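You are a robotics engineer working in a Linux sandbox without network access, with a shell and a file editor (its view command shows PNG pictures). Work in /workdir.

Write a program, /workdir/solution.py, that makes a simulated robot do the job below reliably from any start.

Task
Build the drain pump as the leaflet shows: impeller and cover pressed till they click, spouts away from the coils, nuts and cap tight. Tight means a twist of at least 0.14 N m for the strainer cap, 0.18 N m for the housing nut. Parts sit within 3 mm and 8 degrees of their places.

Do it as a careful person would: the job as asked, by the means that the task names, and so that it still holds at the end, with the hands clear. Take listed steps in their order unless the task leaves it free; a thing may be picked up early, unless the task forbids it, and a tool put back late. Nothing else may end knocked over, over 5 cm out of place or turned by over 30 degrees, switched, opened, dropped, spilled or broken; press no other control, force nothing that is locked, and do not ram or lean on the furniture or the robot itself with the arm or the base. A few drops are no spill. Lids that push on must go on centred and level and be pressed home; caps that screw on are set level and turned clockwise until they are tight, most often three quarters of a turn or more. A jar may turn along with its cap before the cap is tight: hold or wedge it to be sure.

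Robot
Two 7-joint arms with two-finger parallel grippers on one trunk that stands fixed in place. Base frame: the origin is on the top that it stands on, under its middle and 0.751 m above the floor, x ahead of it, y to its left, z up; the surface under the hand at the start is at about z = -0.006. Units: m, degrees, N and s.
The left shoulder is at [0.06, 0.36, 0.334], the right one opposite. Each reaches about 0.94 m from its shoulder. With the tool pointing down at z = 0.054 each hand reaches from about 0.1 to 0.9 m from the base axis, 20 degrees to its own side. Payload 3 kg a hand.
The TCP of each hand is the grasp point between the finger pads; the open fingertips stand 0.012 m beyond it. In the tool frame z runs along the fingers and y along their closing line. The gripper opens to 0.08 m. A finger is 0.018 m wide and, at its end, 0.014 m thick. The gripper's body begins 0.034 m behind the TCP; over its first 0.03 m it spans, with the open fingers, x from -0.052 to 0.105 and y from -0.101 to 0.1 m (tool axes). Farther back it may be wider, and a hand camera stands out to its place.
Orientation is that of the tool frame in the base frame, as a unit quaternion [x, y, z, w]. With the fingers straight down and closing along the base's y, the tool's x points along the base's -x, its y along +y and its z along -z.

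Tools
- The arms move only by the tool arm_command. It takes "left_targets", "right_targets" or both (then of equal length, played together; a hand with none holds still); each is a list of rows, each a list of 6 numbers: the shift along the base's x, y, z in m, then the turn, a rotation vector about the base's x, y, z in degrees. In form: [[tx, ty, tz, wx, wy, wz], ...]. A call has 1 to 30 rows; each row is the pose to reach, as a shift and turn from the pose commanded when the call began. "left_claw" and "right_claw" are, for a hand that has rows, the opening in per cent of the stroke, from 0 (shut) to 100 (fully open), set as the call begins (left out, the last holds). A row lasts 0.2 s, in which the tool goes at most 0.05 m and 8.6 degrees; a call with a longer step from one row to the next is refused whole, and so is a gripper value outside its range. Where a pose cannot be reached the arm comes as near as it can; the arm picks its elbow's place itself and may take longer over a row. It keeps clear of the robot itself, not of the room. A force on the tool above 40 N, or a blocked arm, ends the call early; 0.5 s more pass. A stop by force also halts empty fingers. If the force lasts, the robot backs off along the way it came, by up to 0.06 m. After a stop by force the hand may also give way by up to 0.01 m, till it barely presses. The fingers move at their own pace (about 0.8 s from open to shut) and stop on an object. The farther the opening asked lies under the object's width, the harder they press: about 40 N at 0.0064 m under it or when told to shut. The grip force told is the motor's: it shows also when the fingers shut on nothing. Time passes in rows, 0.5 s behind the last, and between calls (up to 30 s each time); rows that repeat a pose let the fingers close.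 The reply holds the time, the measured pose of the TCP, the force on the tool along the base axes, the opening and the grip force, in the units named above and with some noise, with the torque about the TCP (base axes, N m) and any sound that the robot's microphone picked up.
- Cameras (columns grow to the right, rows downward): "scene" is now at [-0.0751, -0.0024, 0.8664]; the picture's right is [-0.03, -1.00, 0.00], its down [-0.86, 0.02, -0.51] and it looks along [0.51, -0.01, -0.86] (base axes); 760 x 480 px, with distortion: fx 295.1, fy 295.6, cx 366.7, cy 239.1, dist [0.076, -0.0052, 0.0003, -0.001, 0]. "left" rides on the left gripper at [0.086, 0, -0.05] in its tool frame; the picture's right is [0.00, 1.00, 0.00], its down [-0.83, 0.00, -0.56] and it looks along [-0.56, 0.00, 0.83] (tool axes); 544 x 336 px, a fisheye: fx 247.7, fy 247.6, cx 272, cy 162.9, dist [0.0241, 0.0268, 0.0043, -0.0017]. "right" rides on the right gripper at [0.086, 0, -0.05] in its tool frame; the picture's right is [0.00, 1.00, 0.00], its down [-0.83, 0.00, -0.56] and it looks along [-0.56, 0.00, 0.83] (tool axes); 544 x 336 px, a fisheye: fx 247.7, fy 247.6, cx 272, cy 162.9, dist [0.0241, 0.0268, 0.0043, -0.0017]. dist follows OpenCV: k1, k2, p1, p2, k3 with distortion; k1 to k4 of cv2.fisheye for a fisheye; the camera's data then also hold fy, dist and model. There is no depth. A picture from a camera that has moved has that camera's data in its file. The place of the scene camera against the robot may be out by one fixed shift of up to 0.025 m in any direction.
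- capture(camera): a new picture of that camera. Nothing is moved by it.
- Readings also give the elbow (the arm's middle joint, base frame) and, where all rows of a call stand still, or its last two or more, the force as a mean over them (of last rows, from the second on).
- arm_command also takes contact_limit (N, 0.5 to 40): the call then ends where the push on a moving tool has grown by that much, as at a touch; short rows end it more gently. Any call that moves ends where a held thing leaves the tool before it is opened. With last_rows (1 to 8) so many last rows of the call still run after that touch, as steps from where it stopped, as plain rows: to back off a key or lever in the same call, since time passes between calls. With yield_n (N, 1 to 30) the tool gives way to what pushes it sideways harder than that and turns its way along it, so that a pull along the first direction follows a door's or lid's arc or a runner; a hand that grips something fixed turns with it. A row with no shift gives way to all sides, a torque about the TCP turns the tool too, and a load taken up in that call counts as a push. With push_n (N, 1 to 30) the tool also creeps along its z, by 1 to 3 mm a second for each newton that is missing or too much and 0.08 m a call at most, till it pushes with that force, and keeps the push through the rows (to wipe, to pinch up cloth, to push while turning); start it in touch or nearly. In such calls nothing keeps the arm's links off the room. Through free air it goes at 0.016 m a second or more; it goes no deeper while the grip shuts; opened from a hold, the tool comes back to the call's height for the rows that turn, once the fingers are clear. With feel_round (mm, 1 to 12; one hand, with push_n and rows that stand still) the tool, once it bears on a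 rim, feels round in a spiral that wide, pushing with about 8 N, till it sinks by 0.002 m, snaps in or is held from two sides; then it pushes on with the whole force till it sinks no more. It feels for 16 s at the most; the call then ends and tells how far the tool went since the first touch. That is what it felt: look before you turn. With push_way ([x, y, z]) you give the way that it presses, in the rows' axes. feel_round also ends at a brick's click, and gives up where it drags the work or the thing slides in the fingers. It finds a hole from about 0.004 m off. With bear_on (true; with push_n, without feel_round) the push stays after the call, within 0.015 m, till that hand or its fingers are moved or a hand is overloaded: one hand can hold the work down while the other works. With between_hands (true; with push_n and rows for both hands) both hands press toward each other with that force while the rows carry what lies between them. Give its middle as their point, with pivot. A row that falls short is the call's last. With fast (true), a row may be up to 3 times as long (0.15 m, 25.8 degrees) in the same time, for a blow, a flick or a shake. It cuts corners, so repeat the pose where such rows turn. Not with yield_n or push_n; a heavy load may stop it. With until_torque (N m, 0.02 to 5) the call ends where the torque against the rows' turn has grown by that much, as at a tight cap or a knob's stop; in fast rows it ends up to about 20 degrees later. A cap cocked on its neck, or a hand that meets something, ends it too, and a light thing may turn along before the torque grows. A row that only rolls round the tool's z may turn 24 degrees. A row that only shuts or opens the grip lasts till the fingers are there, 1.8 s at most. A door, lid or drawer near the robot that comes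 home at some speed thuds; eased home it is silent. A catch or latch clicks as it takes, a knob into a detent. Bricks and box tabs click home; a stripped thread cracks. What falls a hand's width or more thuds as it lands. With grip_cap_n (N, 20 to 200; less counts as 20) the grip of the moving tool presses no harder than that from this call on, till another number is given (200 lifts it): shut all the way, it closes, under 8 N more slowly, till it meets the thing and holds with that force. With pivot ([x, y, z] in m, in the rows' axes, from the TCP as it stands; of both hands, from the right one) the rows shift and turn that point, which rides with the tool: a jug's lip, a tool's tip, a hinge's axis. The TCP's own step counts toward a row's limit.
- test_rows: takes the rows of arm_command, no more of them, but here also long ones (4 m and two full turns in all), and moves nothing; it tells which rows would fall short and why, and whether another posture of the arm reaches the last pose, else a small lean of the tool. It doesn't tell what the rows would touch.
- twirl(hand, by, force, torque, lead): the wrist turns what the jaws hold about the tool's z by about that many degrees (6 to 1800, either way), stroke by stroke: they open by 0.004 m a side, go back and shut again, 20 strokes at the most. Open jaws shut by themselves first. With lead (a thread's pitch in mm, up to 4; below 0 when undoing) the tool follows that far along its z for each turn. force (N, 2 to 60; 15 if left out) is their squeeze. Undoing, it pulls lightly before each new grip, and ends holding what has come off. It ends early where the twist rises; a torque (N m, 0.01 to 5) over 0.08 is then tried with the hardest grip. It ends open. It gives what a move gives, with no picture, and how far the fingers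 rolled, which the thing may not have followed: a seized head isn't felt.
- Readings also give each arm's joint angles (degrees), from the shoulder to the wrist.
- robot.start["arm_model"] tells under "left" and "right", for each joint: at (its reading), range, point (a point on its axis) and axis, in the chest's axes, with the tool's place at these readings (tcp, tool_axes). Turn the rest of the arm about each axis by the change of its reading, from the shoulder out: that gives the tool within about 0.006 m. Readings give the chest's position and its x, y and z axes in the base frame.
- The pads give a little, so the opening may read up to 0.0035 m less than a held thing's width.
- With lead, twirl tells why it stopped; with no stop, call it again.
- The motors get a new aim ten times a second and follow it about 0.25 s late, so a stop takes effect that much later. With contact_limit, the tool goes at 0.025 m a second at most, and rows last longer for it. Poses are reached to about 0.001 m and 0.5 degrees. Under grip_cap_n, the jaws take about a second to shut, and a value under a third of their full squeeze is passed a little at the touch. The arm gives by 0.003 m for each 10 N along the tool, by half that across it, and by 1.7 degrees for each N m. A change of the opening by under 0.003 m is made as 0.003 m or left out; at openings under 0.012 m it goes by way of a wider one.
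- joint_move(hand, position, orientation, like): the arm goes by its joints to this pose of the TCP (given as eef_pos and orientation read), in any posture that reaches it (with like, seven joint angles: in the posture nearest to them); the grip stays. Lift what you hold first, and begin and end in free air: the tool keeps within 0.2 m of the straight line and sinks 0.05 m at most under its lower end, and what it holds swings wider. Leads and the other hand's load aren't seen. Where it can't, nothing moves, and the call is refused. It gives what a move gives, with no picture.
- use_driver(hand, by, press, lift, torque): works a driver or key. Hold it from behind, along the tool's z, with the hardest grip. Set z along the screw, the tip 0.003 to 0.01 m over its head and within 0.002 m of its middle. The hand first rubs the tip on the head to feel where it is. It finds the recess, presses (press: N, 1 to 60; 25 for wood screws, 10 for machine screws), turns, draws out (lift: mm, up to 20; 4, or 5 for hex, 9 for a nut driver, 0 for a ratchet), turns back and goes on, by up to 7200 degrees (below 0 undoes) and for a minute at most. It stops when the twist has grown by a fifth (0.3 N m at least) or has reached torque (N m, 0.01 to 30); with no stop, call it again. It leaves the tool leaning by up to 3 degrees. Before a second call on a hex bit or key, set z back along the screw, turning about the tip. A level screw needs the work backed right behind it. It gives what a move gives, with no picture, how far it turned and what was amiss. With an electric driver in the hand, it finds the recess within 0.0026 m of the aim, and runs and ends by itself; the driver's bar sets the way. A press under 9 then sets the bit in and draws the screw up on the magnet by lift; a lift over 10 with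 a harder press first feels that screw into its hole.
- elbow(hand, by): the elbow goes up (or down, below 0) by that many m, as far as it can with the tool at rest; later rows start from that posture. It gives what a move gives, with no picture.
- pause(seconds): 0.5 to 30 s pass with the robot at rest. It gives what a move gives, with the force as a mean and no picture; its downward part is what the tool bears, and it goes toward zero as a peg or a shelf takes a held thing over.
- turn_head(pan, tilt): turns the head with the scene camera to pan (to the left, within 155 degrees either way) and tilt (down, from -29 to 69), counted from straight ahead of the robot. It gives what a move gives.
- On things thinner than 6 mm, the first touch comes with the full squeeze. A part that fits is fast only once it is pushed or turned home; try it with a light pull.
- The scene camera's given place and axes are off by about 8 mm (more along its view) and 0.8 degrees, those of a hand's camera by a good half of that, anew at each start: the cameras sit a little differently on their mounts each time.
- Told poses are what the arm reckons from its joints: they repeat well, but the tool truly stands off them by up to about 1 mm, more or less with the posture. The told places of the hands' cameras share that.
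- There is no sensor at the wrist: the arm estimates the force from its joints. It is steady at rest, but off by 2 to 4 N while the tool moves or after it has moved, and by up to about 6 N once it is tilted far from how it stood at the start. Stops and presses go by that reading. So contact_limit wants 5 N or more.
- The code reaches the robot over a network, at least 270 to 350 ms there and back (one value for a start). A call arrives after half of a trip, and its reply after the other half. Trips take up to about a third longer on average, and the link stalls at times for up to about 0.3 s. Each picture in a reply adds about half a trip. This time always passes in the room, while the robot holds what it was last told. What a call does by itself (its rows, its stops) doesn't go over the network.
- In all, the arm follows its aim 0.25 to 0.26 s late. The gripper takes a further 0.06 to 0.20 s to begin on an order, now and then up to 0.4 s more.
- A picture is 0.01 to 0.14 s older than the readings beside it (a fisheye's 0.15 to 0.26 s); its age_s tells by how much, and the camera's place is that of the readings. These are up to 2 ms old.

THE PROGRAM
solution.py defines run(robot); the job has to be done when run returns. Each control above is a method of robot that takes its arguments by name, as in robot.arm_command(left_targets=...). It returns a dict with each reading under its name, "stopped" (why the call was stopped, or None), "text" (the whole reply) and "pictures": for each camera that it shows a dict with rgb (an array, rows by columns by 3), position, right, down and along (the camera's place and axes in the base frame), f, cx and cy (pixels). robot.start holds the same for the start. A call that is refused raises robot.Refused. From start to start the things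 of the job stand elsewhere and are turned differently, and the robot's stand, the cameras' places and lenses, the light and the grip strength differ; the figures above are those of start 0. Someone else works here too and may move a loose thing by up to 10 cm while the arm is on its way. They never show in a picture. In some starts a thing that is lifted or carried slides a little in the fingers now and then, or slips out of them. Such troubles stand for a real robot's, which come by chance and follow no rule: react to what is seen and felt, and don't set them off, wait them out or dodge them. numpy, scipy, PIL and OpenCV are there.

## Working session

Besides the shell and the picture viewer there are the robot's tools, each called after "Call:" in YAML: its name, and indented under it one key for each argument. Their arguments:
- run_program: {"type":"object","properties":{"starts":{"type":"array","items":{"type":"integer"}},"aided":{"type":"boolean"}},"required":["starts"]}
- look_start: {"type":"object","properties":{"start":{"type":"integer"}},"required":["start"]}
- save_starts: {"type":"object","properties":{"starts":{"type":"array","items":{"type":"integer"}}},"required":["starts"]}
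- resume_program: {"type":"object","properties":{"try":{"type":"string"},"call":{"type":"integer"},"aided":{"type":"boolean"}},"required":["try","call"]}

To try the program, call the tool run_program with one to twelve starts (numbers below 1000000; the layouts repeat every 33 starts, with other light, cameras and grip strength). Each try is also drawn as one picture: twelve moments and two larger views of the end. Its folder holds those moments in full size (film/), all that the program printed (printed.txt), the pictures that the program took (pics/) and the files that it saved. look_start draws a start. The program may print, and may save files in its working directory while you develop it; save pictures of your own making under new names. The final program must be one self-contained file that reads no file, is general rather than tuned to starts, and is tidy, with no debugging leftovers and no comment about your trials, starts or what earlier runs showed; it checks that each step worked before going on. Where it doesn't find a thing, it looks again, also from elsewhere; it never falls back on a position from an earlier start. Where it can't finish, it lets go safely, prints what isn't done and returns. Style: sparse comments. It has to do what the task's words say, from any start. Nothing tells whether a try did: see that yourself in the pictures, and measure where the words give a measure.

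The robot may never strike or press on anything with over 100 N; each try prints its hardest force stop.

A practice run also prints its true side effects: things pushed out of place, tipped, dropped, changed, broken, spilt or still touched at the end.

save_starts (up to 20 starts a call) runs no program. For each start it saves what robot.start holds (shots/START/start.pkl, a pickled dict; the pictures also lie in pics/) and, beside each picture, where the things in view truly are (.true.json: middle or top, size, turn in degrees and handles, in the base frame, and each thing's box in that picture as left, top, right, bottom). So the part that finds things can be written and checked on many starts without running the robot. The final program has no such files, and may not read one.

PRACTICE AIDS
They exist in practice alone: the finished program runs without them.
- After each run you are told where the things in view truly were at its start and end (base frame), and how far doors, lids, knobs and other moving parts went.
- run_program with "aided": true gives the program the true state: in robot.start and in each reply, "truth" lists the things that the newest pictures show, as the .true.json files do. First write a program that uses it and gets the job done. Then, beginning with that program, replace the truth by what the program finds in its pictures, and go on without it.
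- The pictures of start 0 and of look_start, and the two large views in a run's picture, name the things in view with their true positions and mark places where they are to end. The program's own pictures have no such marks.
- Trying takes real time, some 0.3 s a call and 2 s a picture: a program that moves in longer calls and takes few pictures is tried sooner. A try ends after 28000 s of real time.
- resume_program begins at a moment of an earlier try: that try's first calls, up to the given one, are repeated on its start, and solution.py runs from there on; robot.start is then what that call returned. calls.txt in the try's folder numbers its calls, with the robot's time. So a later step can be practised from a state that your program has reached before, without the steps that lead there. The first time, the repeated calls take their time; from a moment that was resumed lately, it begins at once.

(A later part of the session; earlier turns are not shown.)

```bash
cd /workdir && cat src/j_plan.py src/k_fit.py
```

```text
# ---------------------------------------------------------------- planning

APPROACH, HOVER = 0.045, 0.032
OPEN_BY, RELEASE_BY = 14 * MM, 9 * MM
EASY, AWKWARD = 7.5, 14
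CHANGE_ARMS = 1.2


@dataclasses.dataclass
class Goal:
    """A pose at which a part is let go, and the height from which it is lowered."""

    pose: np.ndarray
    rise: float = APPROACH
    leeway: float = 0

    def eased(self, shape, grasp):
        """The goal, tipped within its leeway so that a hand with this grasp leans less."""
        down = (self.pose @ grasp)[:3, 2]
        tip = turn(unit(np.cross(down, -Z)), np.clip(angle(down, -Z) - 26, 0, self.leeway))
        pose = placed(tip @ self.pose, self.pose[:3, 3])
        sunk = (shape.points @ self.pose[2, :3]).min() - (shape.points @ pose[2, :3]).min()
        return Goal(shift(z=sunk) @ pose, self.rise)


@dataclasses.dataclass
class Pick:
    cost: float
    arm: Arm = None
    grasp: np.ndarray = None
    width: float = 0.0
    opening: float = 0.0
    posture: np.ndarray = None


@dataclasses.dataclass
class Load:
    part: Part
    pose: np.ndarray
    width: float
    seen: np.ndarray
    origin: np.ndarray


def cheapest(options):
    return min(options, key=lambda option: option[0], default=(np.inf, None, None))


class Planner:
    """Chooses arms and grasps for one part, with all other things where they are now."""

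    def __init__(self, scout, part):
        self.scout, self.cell, self.part, self.known = scout, scout.cell, part, {}

    def access(self, arm, pose, away, gap, ignore):
        key = arm.side, gap, len(ignore), (np.r_[pose.ravel(), away].round(4) + 0).tobytes()
            self.known[key] = arm.access(pose, away, gap, ignore)

    def seats(self):
        part, taken = self.part, [other.place for other in self.cell.fitted if other.shape is self.part.shape]
        return [Goal(self.cell.pump.pose @ seat, (part.entry - part.release) * MM + HOVER)
                for place in part.places if place not in taken for seat in part.seats(place, part.release)]

    def standing(self, spot):
        return [Goal(shift(*spot) @ turn(Z, yaw), leeway=self.part.rights)
                for yaw in range(0, 360, 30 if self.part.keyed else 15)]

    def resting(self, spot, attitudes):
        poses = [turn(Z, yaw) @ attitude for yaw in range(0, 360, 45) for attitude in attitudes]
        return [Goal(shift(*(spot - footing(self.part.shape, pose))) @ pose) for pose in poses]

    def lying(self, spot):
        return self.resting(spot, [turn(Y, 90) @ turn(Z, spin) for spin in ((90, 270) if self.part.keyed else (0,))])

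    def delivery(self, arm, grasp, width, goals, start):
        """The cost, first posture and goal of the best way to lower the part with a grasp, from a posture."""
        options = []
        for goal in goals:
            goal = goal.eased(self.part.shape, grasp) if goal.leeway else goal
            tool = goal.pose @ grasp
            if tool[2, 2] < -0.25:
                cost, posture = self.access(arm, tool, goal.rise * Z, width + RELEASE_BY, [self.part])
                if posture is not None:
                    options.append((cost + np.abs(posture - start)[1:] @ JOINT_SWEEP[1:] / 200, posture, goal))
        return cheapest(options)

    def transfer(self, pose, goals, limit=np.inf, any_way=False, rough=False):
        """The best pick of the part at a pose by which one arm can take it to one of the goals."""
        grasps, play = (self.part.pinches(pose), RELEASE_BY) if rough else (self.part.grasps(pose), OPEN_BY)
        pick, ignore = Pick(limit), [] if pose is self.part.pose else [self.part]
        arms = [arm for arm in self.scout.by_readiness()
                if any(norm((goal.pose[:3, 3] - arm.chain.shoulder)[:2]) < 0.9 for goal in goals)]
        for (cost, grasp, width), arm in itertools.product(grasps, arms):
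            if cost + 1.7 > pick.cost or pick.arm and any_way:
                break
            tool = pose @ grasp
            for way in (Z, unit(Z - tool[:3, 2])):
                reaching, posture = self.access(arm, tool, APPROACH * way, width + play, ignore)
                if posture is not None or tool[2, 2] < -0.9:
                    break
            cost += reaching + 0.4 * arm.parked
            if cost + 0.7 < pick.cost:
                cost += self.delivery(arm, grasp, width, goals, posture)[0]
                if cost < pick.cost:
                    pick = Pick(cost, arm, grasp, width, width + play, posture)
        return pick

    def clearings(self, count):
        """Even, free spots on the table, those with most room and in easy reach of both arms first."""
        cell, mosaic, shape = self.cell, self.scout.mosaic, self.part.shape
        points = mosaic.points[::6, ::6][(mosaic.seen & (mosaic.mean(mosaic.top, 0.09) > 0.99))[::6, ::6]]
        points = points[norm(points - cell.pump.pose[:3, 3]) < 0.45]
        radius = max(norm(shape.points[:, :2]).max(), shape.high[2] / 2)
        upright = np.concatenate(outlines(cell.things([self.part]), flat=False))
        room = cdist(points[:, :2], upright[upright[:, 2] < 0.2, :2]).min(1) - radius
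        stretch = np.max([np.abs(norm((points - arm.chain.shoulder)[:, :2]) - 0.48) for arm in cell.arms], axis=0)
        merit = np.minimum(room, 0.07) - 0.4 * np.maximum(stretch, 0.1)
        disc, spots = Shape(Drum(radius / MM, 0, 1)), []
        for k in np.argsort(-merit):
            if len(spots) < count and room[k] > 0.015 and all(norm(spot - points[k]) > 0.06 for spot in spots):
                level = self.scout.level_under(disc, shift(*points[k]), 5 * MM)
                spots += [] if level is None else [np.r_[points[k, :2], level]]
        return spots

    def staged(self, goals, onward, ease, limit=np.inf, rough=False):
        """The best pick toward those goals from which the part can be taken onward with some ease, and those goals."""
        if not self.transfer(self.part.pose, goals, limit, True, rough).arm:
            return None
        if self.part.keyed or tilt(goals[0].pose) > 45:
            goals = [goal for goal in goals if self.transfer(goal.pose, onward, ease, any_way=True).arm]
        elif not self.transfer(goals[0].pose, onward, ease, any_way=True).arm:
            return None
        pick = self.transfer(self.part.pose, goals, limit, rough=rough)
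        return (pick, goals) if pick.arm else None

    def moves(self):
        """Picks with their goals, in the order of choice; one that takes the part right to the pump has no goals."""
        pose, seats = self.part.pose, self.seats()
        direct = self.transfer(pose, seats, AWKWARD + 6)
        if direct.cost < EASY:
            yield direct, None
        spots, toppled = self.clearings(8), round(tilt(pose) / 90)
        for spot in spots:
            yield self.staged(self.standing(spot), seats, min(direct.cost - 2, EASY), direct.cost)
        if direct.arm:
            yield direct, None
        for ease, spot in itertools.product((EASY, AWKWARD), spots if toppled else ()):
            yield self.staged(self.lying(spot), self.standing(spot), ease)
        for ease, spot in itertools.product((EASY, AWKWARD), spots):
            onward = (seats, self.standing(spot), self.lying(spot))[toppled]
            yield self.staged(self.resting(spot, [pose]), onward, ease, rough=True)
        for spot in () if self.part.topples else spots:  # a ring that is let go aslant falls flat
            goals = self.resting(spot, [turn(Y, min(tilt(pose), 60))])
            pick = self.transfer(pose, goals, rough=True)
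            yield (pick, goals) if pick.arm else None

    def next_move(self):
        return next(filter(None, self.moves()), None)

    def move_aside(self, point):
        """A pick and its goals that take the part well away from a point."""
        pose, spots = self.part.pose, [spot for spot in self.clearings(8) if norm(spot - point) > 0.2]
        for rough, spot in itertools.product((False, True), spots):
            goals = self.resting(spot, [pose]) if rough else self.standing(spot)
            pick = self.transfer(pose, goals, rough=rough)
            if pick.arm:
                return pick, goals
        raise Trouble(f"the {self.part.name} is in the way")

    def push(self, point, gap, along=None):
        """The arm, first posture and tool pose that bring the fingertips down on a point.

        With along, the fingers stand on both sides of the point on about that line.
        """
        found = np.inf, None, None, None
        yaws = range(0, 360, 15) if along is None else (90, 270, 70, 110, 250, 290)
        zero = heading(self.cell.pump.pose[:3, 0] if along is None else along)
        for lean, arm in itertools.product((0, 12, -12, 20, -20, 28, -28, 40), self.cell.arms):
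            cost = (lean / 20) ** 2 + CHANGE_ARMS * arm.parked
            for yaw in yaws if cost + 1 < found[0] else ():
                pose = shift(*point) @ hand_pose(zero + yaw, lean)
                pose = pose @ shift(np.sign(lean) * PAD_HALF * MM, 0, -PAD_TIP * MM)
                effort, posture = arm.access(shift(z=2 * MM) @ pose, APPROACH * Z, gap, [self.part])
                askew = 0 if along is None else abs(yaw % 180 - 90) / 40
                found = cheapest([found, (cost + effort + askew, arm, posture, pose)])
        if found[1] is None:
            raise Trouble("no arm can get at it")
        return found[1:]

    def stroke(self, point, gap):
        """The arm, first posture and angle of the best clockwise stroke about an upright axis through a point."""
        found = np.inf, None, None, None
        for lean in (0, 7, -10, 18):
            poses = [shift(*point) @ hand_pose(yaw, lean) for yaw in range(480, 0, -5)]
            free = self.cell.arms[0].hand_room(poses, gap, ignore=[self.part]) > 4 * MM
            counts = {k: min(np.r_[free[k:], False].argmin(), 25) for k in np.flatnonzero(free[:72])}
            for k, arm in itertools.product(sorted(counts, key=counts.get, reverse=True), self.scout.by_readiness()):
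                cost = abs(lean) / 5 + CHANGE_ARMS * arm.parked
                if counts[k] > 3 and cost + 1.5 + 50 / (counts[k] - 1) < found[0]:
                    effort, posture = arm.access(poses[k], 0.03 * Z, gap, [self.part])
                    steps = 0 if posture is None else arm.span(posture, poses[k:k + counts[k]]) - 1
                    if steps > 2:
                        found = cheapest([found, (cost + effort + 50 / steps, arm, posture, 5 * steps)])
        if found[1] is None:
            raise Trouble("no arm can turn it")
        return found[1:]


# ---------------------------------------------------------------- assembling

TOUCH = 6
STOP_TWIST = 0.3
SQUASH = 12 * MM
IN_HAND, LOOSE_IN_HAND = (2, 0.5, 2, 0.7, 3, 0.7), (3, 1.5, 3, 2, 4, 3)


class Fitter:
    """Puts the parts on the motor, one after the other."""

    def __init__(self, robot):
        self.cell = Cell(robot)
        self.scout = Scout(self.cell)

    def install(self, part):
        cell, inserted, searches = self.cell, False, 0
        cell.caution, cell.clicked = 0.0, False
        for attempt in itertools.count():
            if attempt == 14 or searches == 3:
                raise Trouble(f"the {part.name} could not be fitted")
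            cell.setbacks = min(attempt, 3)
            try:
                if not inserted and self.height(part) is None or self.review(part) is None:
                    arm, inserted = self.fetch(part), False
                    self.insert(arm, part)
                    inserted = True
                    if self.review(part) is None:
                        raise Trouble("it does not sit in its place")
                self.fasten(part)
                break
            except Trouble as trouble:
                print(f"{part.name}: {trouble}")
                searches += isinstance(trouble, Missing)
                self.recover()
        yaw = 0 if part.keyed else heading((inverse(cell.pump.pose) @ part.pose)[:3, 0])
        cell.pump.shape = cell.pump.shape.joined(part.shape, part.seat @ turn(Z, yaw))
        cell.loose.remove(part)
        cell.fitted.append(part)

    def fetch(self, part):
        """Returns an arm that holds the part in a way fit for the pump."""
        for _ in range(6):
            self.scout.locate(part)
            move = Planner(self.scout, part).next_move()
            if move is None:
                self.make_room(part)
                continue
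            pick, goals = move
            self.take(part, pick)
            if goals is None:
                return pick.arm
            self.set_down(pick.arm, goals)
        raise Trouble("it could not be brought into reach")

    def make_room(self, part):
        """Moves the part's nearest neighbour aside, if it is the neighbours that keep the hands off it."""
        middle = apply(part.pose, part.shape.middle)
        gaps = {other: norm(other.pose[:3, 3] - middle) for other in self.cell.loose if other.pose is not None}
        near = [other for other in sorted(gaps, key=gaps.get) if other is not part and gaps[other] < 0.15]
        with overlooking(near):
            hemmed_in = near and Planner(self.scout, part).next_move()
        if not hemmed_in:
            part.dead_ends.append(middle)
            raise Trouble("no arm can take it")
        if self.scout.inspect(near[0], near[0].pose):
            pick, goals = Planner(self.scout, near[0]).move_aside(middle)
            self.take(near[0], pick)
            self.set_down(pick.arm, goals)

    def take(self, part, pick):
        arm, others = pick.arm, self.cell.things([part])
        arm.grip(pick.opening)
        arm.travel(pick.posture)
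        above = arm.aim
        merit, pose = refine([arm.look()], part.shape, part.pose, (2, 2, 0.01, 0.01, 0.01, 0.01), others, 4)
        if merit < SEEN or norm(difference(pose, part.pose)[:3]) > 3 * MM:
            raise Trouble("it is no longer where it was")
        if arm.glide(pose @ pick.grasp, 0.005, contact_limit=TOUCH + 2)["stopped"]:
            raise Trouble("the hand met something on its way to it")
        arm.grip(max(pick.width - SQUASH, 0) if part.shape is SEAL else 0)
        held, free = inverse(pick.grasp), [2] if part.shape is SEAL else [0, 2]
        held[free, 3] = (inverse(arm.pose) @ pose)[free, 3]
        view = arm.look()
        ways = [turn(Z, twist) @ held for twist in ((0, -7, 7, -14, 14) if tilt(pose) > 45 else (0,))]
        held = next((way for way in ways if refine([view], part.shape, view.tool @ way, [1] * 6, others, 3)[0] > SEEN),
                    None)
        if held is None or abs(arm.gap - pick.width) > 4.5 * MM:
            raise Trouble("the fingers did not close on it properly")
        arm.load, part.pose = Load(part, held, pick.width, held, pose), None
        merit, seen = self.see_load(arm, view, held, 3)
        if merit > LIKELY:
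            arm.load.seen = seen
        if arm.glide(above, 0.01)["stopped"]:
            raise Trouble("lifting it was stopped")

    def see_load(self, arm, view, held, search):
        part, others = arm.load.part, self.cell.things()
        step, sights = adjust(lambda x: [(view, part.shape, view.tool @ stepped(held, x * POSE_UNITS), others)],
                              LOOSE_IN_HAND if part.by_eye else IN_HAND, search)
        return support(sights), stepped(held, step * POSE_UNITS)

    def check_load(self, arm):
        """Follows a part that has slid in the fingers; returns the view."""
        load, shape, view = arm.load, arm.load.part.shape, arm.look()
        slid = inverse(view.tool) @ climb([view], shape, view.tool @ load.seen, self.cell.things())
        slid = stepped(load.seen, difference(load.seen, slid) * (1, 0, 1, 0, 1, load.part.by_eye))
        starts = [(load.seen, 0), (slid, 0)] + [(turn(Y, lean) @ load.seen, 14) for lean in (0, -8, 8)]
        fits = [self.see_load(arm, view, *start) for start in starts]
        merit, seen = best([(fits[0][0] + 0.12, fits[0][1])] + fits[1:])
        if merit < SEEN or not arm.holds():
            raise Trouble("it does not sit in the fingers as it did")
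        before, now = (view.pixels(apply(view.tool @ pose, shape.points)) for pose in (load.seen, seen))
        if load.part.by_eye:
            load.pose = load.seen = seen
        elif norm(now - before).mean() > 1:
            load.pose, load.seen = seen @ inverse(load.seen) @ load.pose, seen
        return view

    def hover(self, arm, goals, ground):
        """Brings the load above the best of some goals on a thing; returns that goal's pose on the thing."""
        load, first = arm.load, ground.pose
        for _ in range(4):
            before = ground.pose
            moved = [dataclasses.replace(goal, pose=before @ inverse(first) @ goal.pose) for goal in goals]
            _, posture, goal = Planner(self.scout, load.part).delivery(arm, inverse(load.pose), load.width, moved,
                                                                       arm.posture)
            if posture is None:
                raise Trouble("its place is out of reach with this grasp")
            arm.travel(posture)
            view, place = self.check_load(arm), inverse(before) @ goal.pose
            if ground is self.cell.pump:
                self.scout.track_pump([view])
            error = difference(arm.pose, shift(z=goal.rise) @ ground.pose @ place @ inverse(load.pose))
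            if norm(error[:3]) < 6 * MM and norm(error[3:]) < 5:
                return place
        raise Trouble("it could not be lined up")

    def let_go(self, arm, rise):
        part = arm.load.part
        part.pose, opening, arm.load = arm.pose @ arm.load.pose, arm.load.width + RELEASE_BY, None
        arm.grip(opening)
        arm.glide(shift(z=rise) @ arm.aim, 0.01)

    def set_down(self, arm, goals):
        self.lower(arm, self.hover(arm, goals, Thing(None, np.eye(4))))

    def lower(self, arm, place):
        tool = place @ inverse(arm.load.pose)
        if not arm.glide(shift(z=5 * MM) @ tool, 0.005, contact_limit=TOUCH)["stopped"]:
            arm.glide(shift(z=-MM) @ tool, 0.002, contact_limit=TOUCH)
        self.let_go(arm, APPROACH)

    def insert(self, arm, part):
        """Lowers the part into its place; where it catches, lifts it, looks and tries a little to one side."""
        pump, depth = self.cell.pump, (part.entry - part.release) * MM
        unobstructed = pump.pose
        seat = self.hover(arm, Planner(self.scout, part).seats(), pump)
        part.place = min(part.places, key=lambda place: norm(seat[:2, 3] / MM - place))
        for attempt, aside in enumerate(np.array([0, 0, 0, 0.8, 0.8, 1.2, 1.2, 1.5, 1.5, 1.8]) * MM):
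            for above in (0.012, 0.004):
                tool = shift(z=depth + above) @ pump.pose @ seat @ inverse(arm.load.pose)
                if arm.glide(tool, 0.005, contact_limit=TOUCH + 2)["stopped"]:
                    raise Trouble("it was stopped above its place")
                if part.by_eye or attempt and above < 0.01:
                    self.scout.follow_pump([self.check_load(arm)])
            unmoved = norm(difference(pump.pose, unobstructed) / POSE_UNITS) < 3
            base = unobstructed if unmoved and attempt in (2, 4, 6) else pump.pose
            tool = shift(*aside * turn(Z, 110 * attempt)[:3, 0]) @ base @ seat @ inverse(arm.load.pose)
            if self.sink(arm, tool, depth) < (4 * MM if attempt < 3 else depth / 2):
                return self.let_go(arm, depth + HOVER)
        raise Trouble("it did not go into its place")

    def sink(self, arm, tool, depth):
        """Lowers the load to a tool pose, feeling for the way where it is stopped; returns how far it stays above."""
        for height, stride in ((depth + 2.5 * MM, 2 * MM), (max(depth - 5 * MM, 0), 1.5 * MM), (0, 3 * MM)):
            if arm.glide(shift(z=height) @ tool, stride, contact_limit=TOUCH)["stopped"] or not height:
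                break
        for feeling in (True, True, False):
            short = arm.pose[2, 3] - tool[2, 3]
            if not arm.holds():
                raise Trouble("it slipped out of the fingers")
            if not feeling or short < 2.5 * MM or arm.load.part.by_eye and short > depth - 6 * MM:
                return short
            arm.rows(np.zeros((2, 6)), push_n=TOUCH, push_way=[0, 0, -1], feel_round=2)
            arm.glide(shift(z=min(tool[2, 3] - arm.pose[2, 3], 0)) @ arm.pose, 3 * MM, contact_limit=TOUCH)

    def height(self, part):
        """How many mm the part's rim stands above its home, or None if the part has not gone into its place."""
        if part.pose is None:
            return None
        pose = inverse(self.cell.pump.pose @ part.seat) @ part.pose
        off = (apply(pose, part.shape.middle) - part.shape.middle) / MM
        askew = max(tilt(pose), abs(wrap(heading(pose[:3, 0]), part.period)) if part.keyed else 0)
        most_off, most_askew = (9, 35) if part.shape is SEAL else (4, 12)
        if norm(off[:2]) > most_off or askew > most_askew:
            return None
        return off[2] + part.radius * np.radians(tilt(pose)) if part.home + off[2] < part.release + 5 else None

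    def review(self, part, arm=None):
        """Measures the pump and the part on it, and returns the part's height."""
        cell = self.cell
        part.pose = cell.pump.pose @ part.seat if self.height(part) is None else part.pose
        views = (arm.look_round if arm else self.scout.look_at)(apply(part.pose, part.shape.high * Z), 0.17, 2)
        if not views:
            raise Trouble("it cannot be seen")
        self.scout.track_pump(views)
        shape, home, others = part.showing or part.shape, cell.pump.pose @ part.seat, cell.things([part])
        attitudes = [home @ turn(Z, spin) for spin in range(0, part.period or 1, 180 if part.keyed else 10)]
        pose = best(sweep(views, shape, attitude, shifts(2 * MM, np.arange(-2, 12) * MM), others)
                    for attitude in attitudes)[1]
        merit, pose = refine(views, shape, pose, (2, 2, 2, 3, 3, 3), others)
        if merit < SURE:
            attitudes += [turn(Z, a) @ turn(Y, 30) for a in range(0, 360, 20) if shape is SEAL]
            astray = identify(views, shape, attitudes, footing(shape, home),
                              shifts(0.014, np.arange(0, part.entry - part.home + 3, 2) * MM), others)
            merit, pose = best([(merit, pose), (astray[0] - 0.05, astray[1])])
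        seen = merit > part.evident and pose[2, 3] > home[2, 3] - part.sunk * MM
        part.pose = pose if seen else home
        return self.height(part) if seen else None

    def fasten(self, part):
        """Presses, screws or nudges the part home, and checks that it is."""
        if part.twist:
            self.screw(part)
        elif part.clicks:
            self.press(part, (14, 22, 28))
        elif self.height(part) < part.snug:
            return
        elif part.shape is SEAL:
            if tilt(part.pose) > 15:
                self.nudge(part)
                self.review(part)
            self.nudge(part)
        else:
            self.press(part, (14,))
        height = self.review(part)
        if height is None or height > part.slack:
            raise Trouble("it is not home")
        if part.clicks and not self.cell.clicked:
            raise Trouble("it has not clicked")

    def press(self, part, forces):
        """Presses on the part's top, harder and harder till it clicks."""
        top = apply(part.pose, part.shape.high * Z)
        arm, posture, pose = Planner(self.scout, part).push(top, part.push_gap * MM)
        arm.grip(part.push_gap * MM)
        arm.travel(posture)
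        above = arm.aim
        if arm.glide(shift(z=4 * MM) @ pose, 0.005, contact_limit=TOUCH + 2)["stopped"]:
            raise Trouble("the fingers met something above it")
        for force in forces:
            arm.glide(shift(z=-0.018) @ pose, 0.8 * MM, contact_limit=force)
            arm.glide(shift(z=2 * MM) @ pose, 0.005)
            if self.cell.clicked:
                break
        arm.glide(above, 0.01)

    def nudge(self, part):
        """Shoves a ring that has caught on the way down to and fro between the open fingers, so that it drops."""
        play, seat = 9 * MM, (self.cell.pump.pose @ part.seat)[:3, 3]
        point = np.r_[seat[:2], max(footing(part.shape, part.pose)[2], seat[2]) + 2.5 * MM]
        low_side, gap = part.pose[:3, 2] + (part.pose[:3, 3] - seat) / 0.03, 2 * (part.radius * MM + play)
        arm, posture, pose = Planner(self.scout, part).push(point, gap, low_side)
        arm.grip(gap)
        arm.travel(posture)
        above, inward = arm.aim, -np.sign(pose[:3, 1] @ low_side)
        if not arm.glide(pose, 0.004, contact_limit=TOUCH)["stopped"]:
            for shove in (play + (0.7 + tilt(part.pose) / 10) * MM, -play - 0.7 * MM, 0):
                arm.glide(pose @ shift(y=inward * shove), 0.002, contact_limit=TOUCH + 2)
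        arm.glide(above, 0.01)

    def screw(self, part):
        """Turns the part clockwise, stroke by stroke, till the twist stops stroke after stroke."""
        cell, opening = self.cell, part.grips[0][1] * MM + RELEASE_BY
        point = np.r_[part.place, part.home + 27] * MM
        arm = Planner(self.scout, part).stroke(apply(cell.pump.pose, point), opening)[0]
        if arm.parked:
            self.review(part, arm)
        arm, posture, stroke = Planner(self.scout, part).stroke(apply(cell.pump.pose, point), opening)
        arm.grip(opening)
        arm.travel(posture)
        above = arm.aim
        start = placed(above, apply(cell.pump.pose, point))
        for height in (0.008, 0):
            if arm.glide(shift(z=height) @ start, 0.005, contact_limit=TOUCH)["stopped"]:
                raise Trouble("the fingers did not get round it")
        most, stops, stiff = 20 if tilt(start) > 179 else 8, [], False
        for _ in range(int(360 * (9 / part.pitch + 1) / stroke) + 20):
            turning, pace = (15, 2.5) if stiff else (stroke, min(150 / part.radius, most))
            step = np.array([0, 0, -part.pitch * MM * turning / 360, 0, 0, -turning])
            reply = arm.rows(np.outer(np.linspace(0, 1, int(turning / pace) + 2), step), 0, until_torque=STOP_TWIST)
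            if arm.gap < opening - 0.015:
                raise Trouble("it is not between the fingers")
            twist, turned = arm.reading("ft_torque")[2], wrap(heading(arm.aim[:3, 1]) - heading(start[:3, 1]))
            rolls = [stepped(start, np.r_[np.zeros(5), a]) for a in np.linspace(turned, 0, int(abs(turned) / most) + 2)]
            arm.rows([np.zeros(6)] + [difference(arm.aim, pose) for pose in rolls], opening)
            stops.append("torque" in (reply["stopped"] or ""))
            stiff = stops[-1] or twist - arm.reading("ft_torque")[2] > part.twist + 0.1
            if sum(stops[-5:]) == 4:
                arm.glide(above, 0.01)
                return
        raise Trouble("it did not get tight")

    def recover(self):
        """Frees the hands after a step went wrong: what they still hold is set down."""
        for arm in 3 * self.cell.arms:
            with contextlib.suppress(Trouble):
                if arm.load and not arm.holds():
                    part, pose = arm.load.part, arm.pose @ arm.load.pose
                    part.pose, arm.load = placed(pose, np.r_[pose[:2, 3], self.cell.table]), None
                if not arm.load and arm.reading("gripper_force") > 5:
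                    arm.grip(arm.gap + RELEASE_BY)
                arm.back_off()
                if arm.load:
                    self.unload(arm)

    def unload(self, arm):
        """Sets a load down by feel: standing, where it came from, lying, or as it hangs in the fingers."""
        with contextlib.suppress(Trouble):
            self.check_load(arm)
        load, planner = arm.load, Planner(self.scout, arm.load.part)
        spots, hanging = planner.clearings(5), [arm.pose @ load.pose]
        anyhow = [planner.resting(spot + height * Z, hanging) for height in (0, 0.006, 0.015) for spot in spots]
        for goals in (*map(planner.standing, spots), [Goal(load.origin)], *map(planner.lying, spots), *anyhow):
            _, posture, goal = planner.delivery(arm, inverse(load.pose), load.width, goals, arm.posture)
            if posture is not None:
                arm.travel(posture)
                return self.lower(arm, goal.pose)


def run(robot):
    fitter = Fitter(robot)
    cell = fitter.cell
    try:
        fitter.scout.explore()
        for part in list(cell.loose):
            fitter.install(part)
    except Trouble as trouble:
        print(f"Stopped: {trouble}. Not done: {', '.join(part.name for part in cell.loose)}.")
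    for arm in cell.arms:
        with contextlib.suppress(Trouble):
            arm.travel(PARKED)
```

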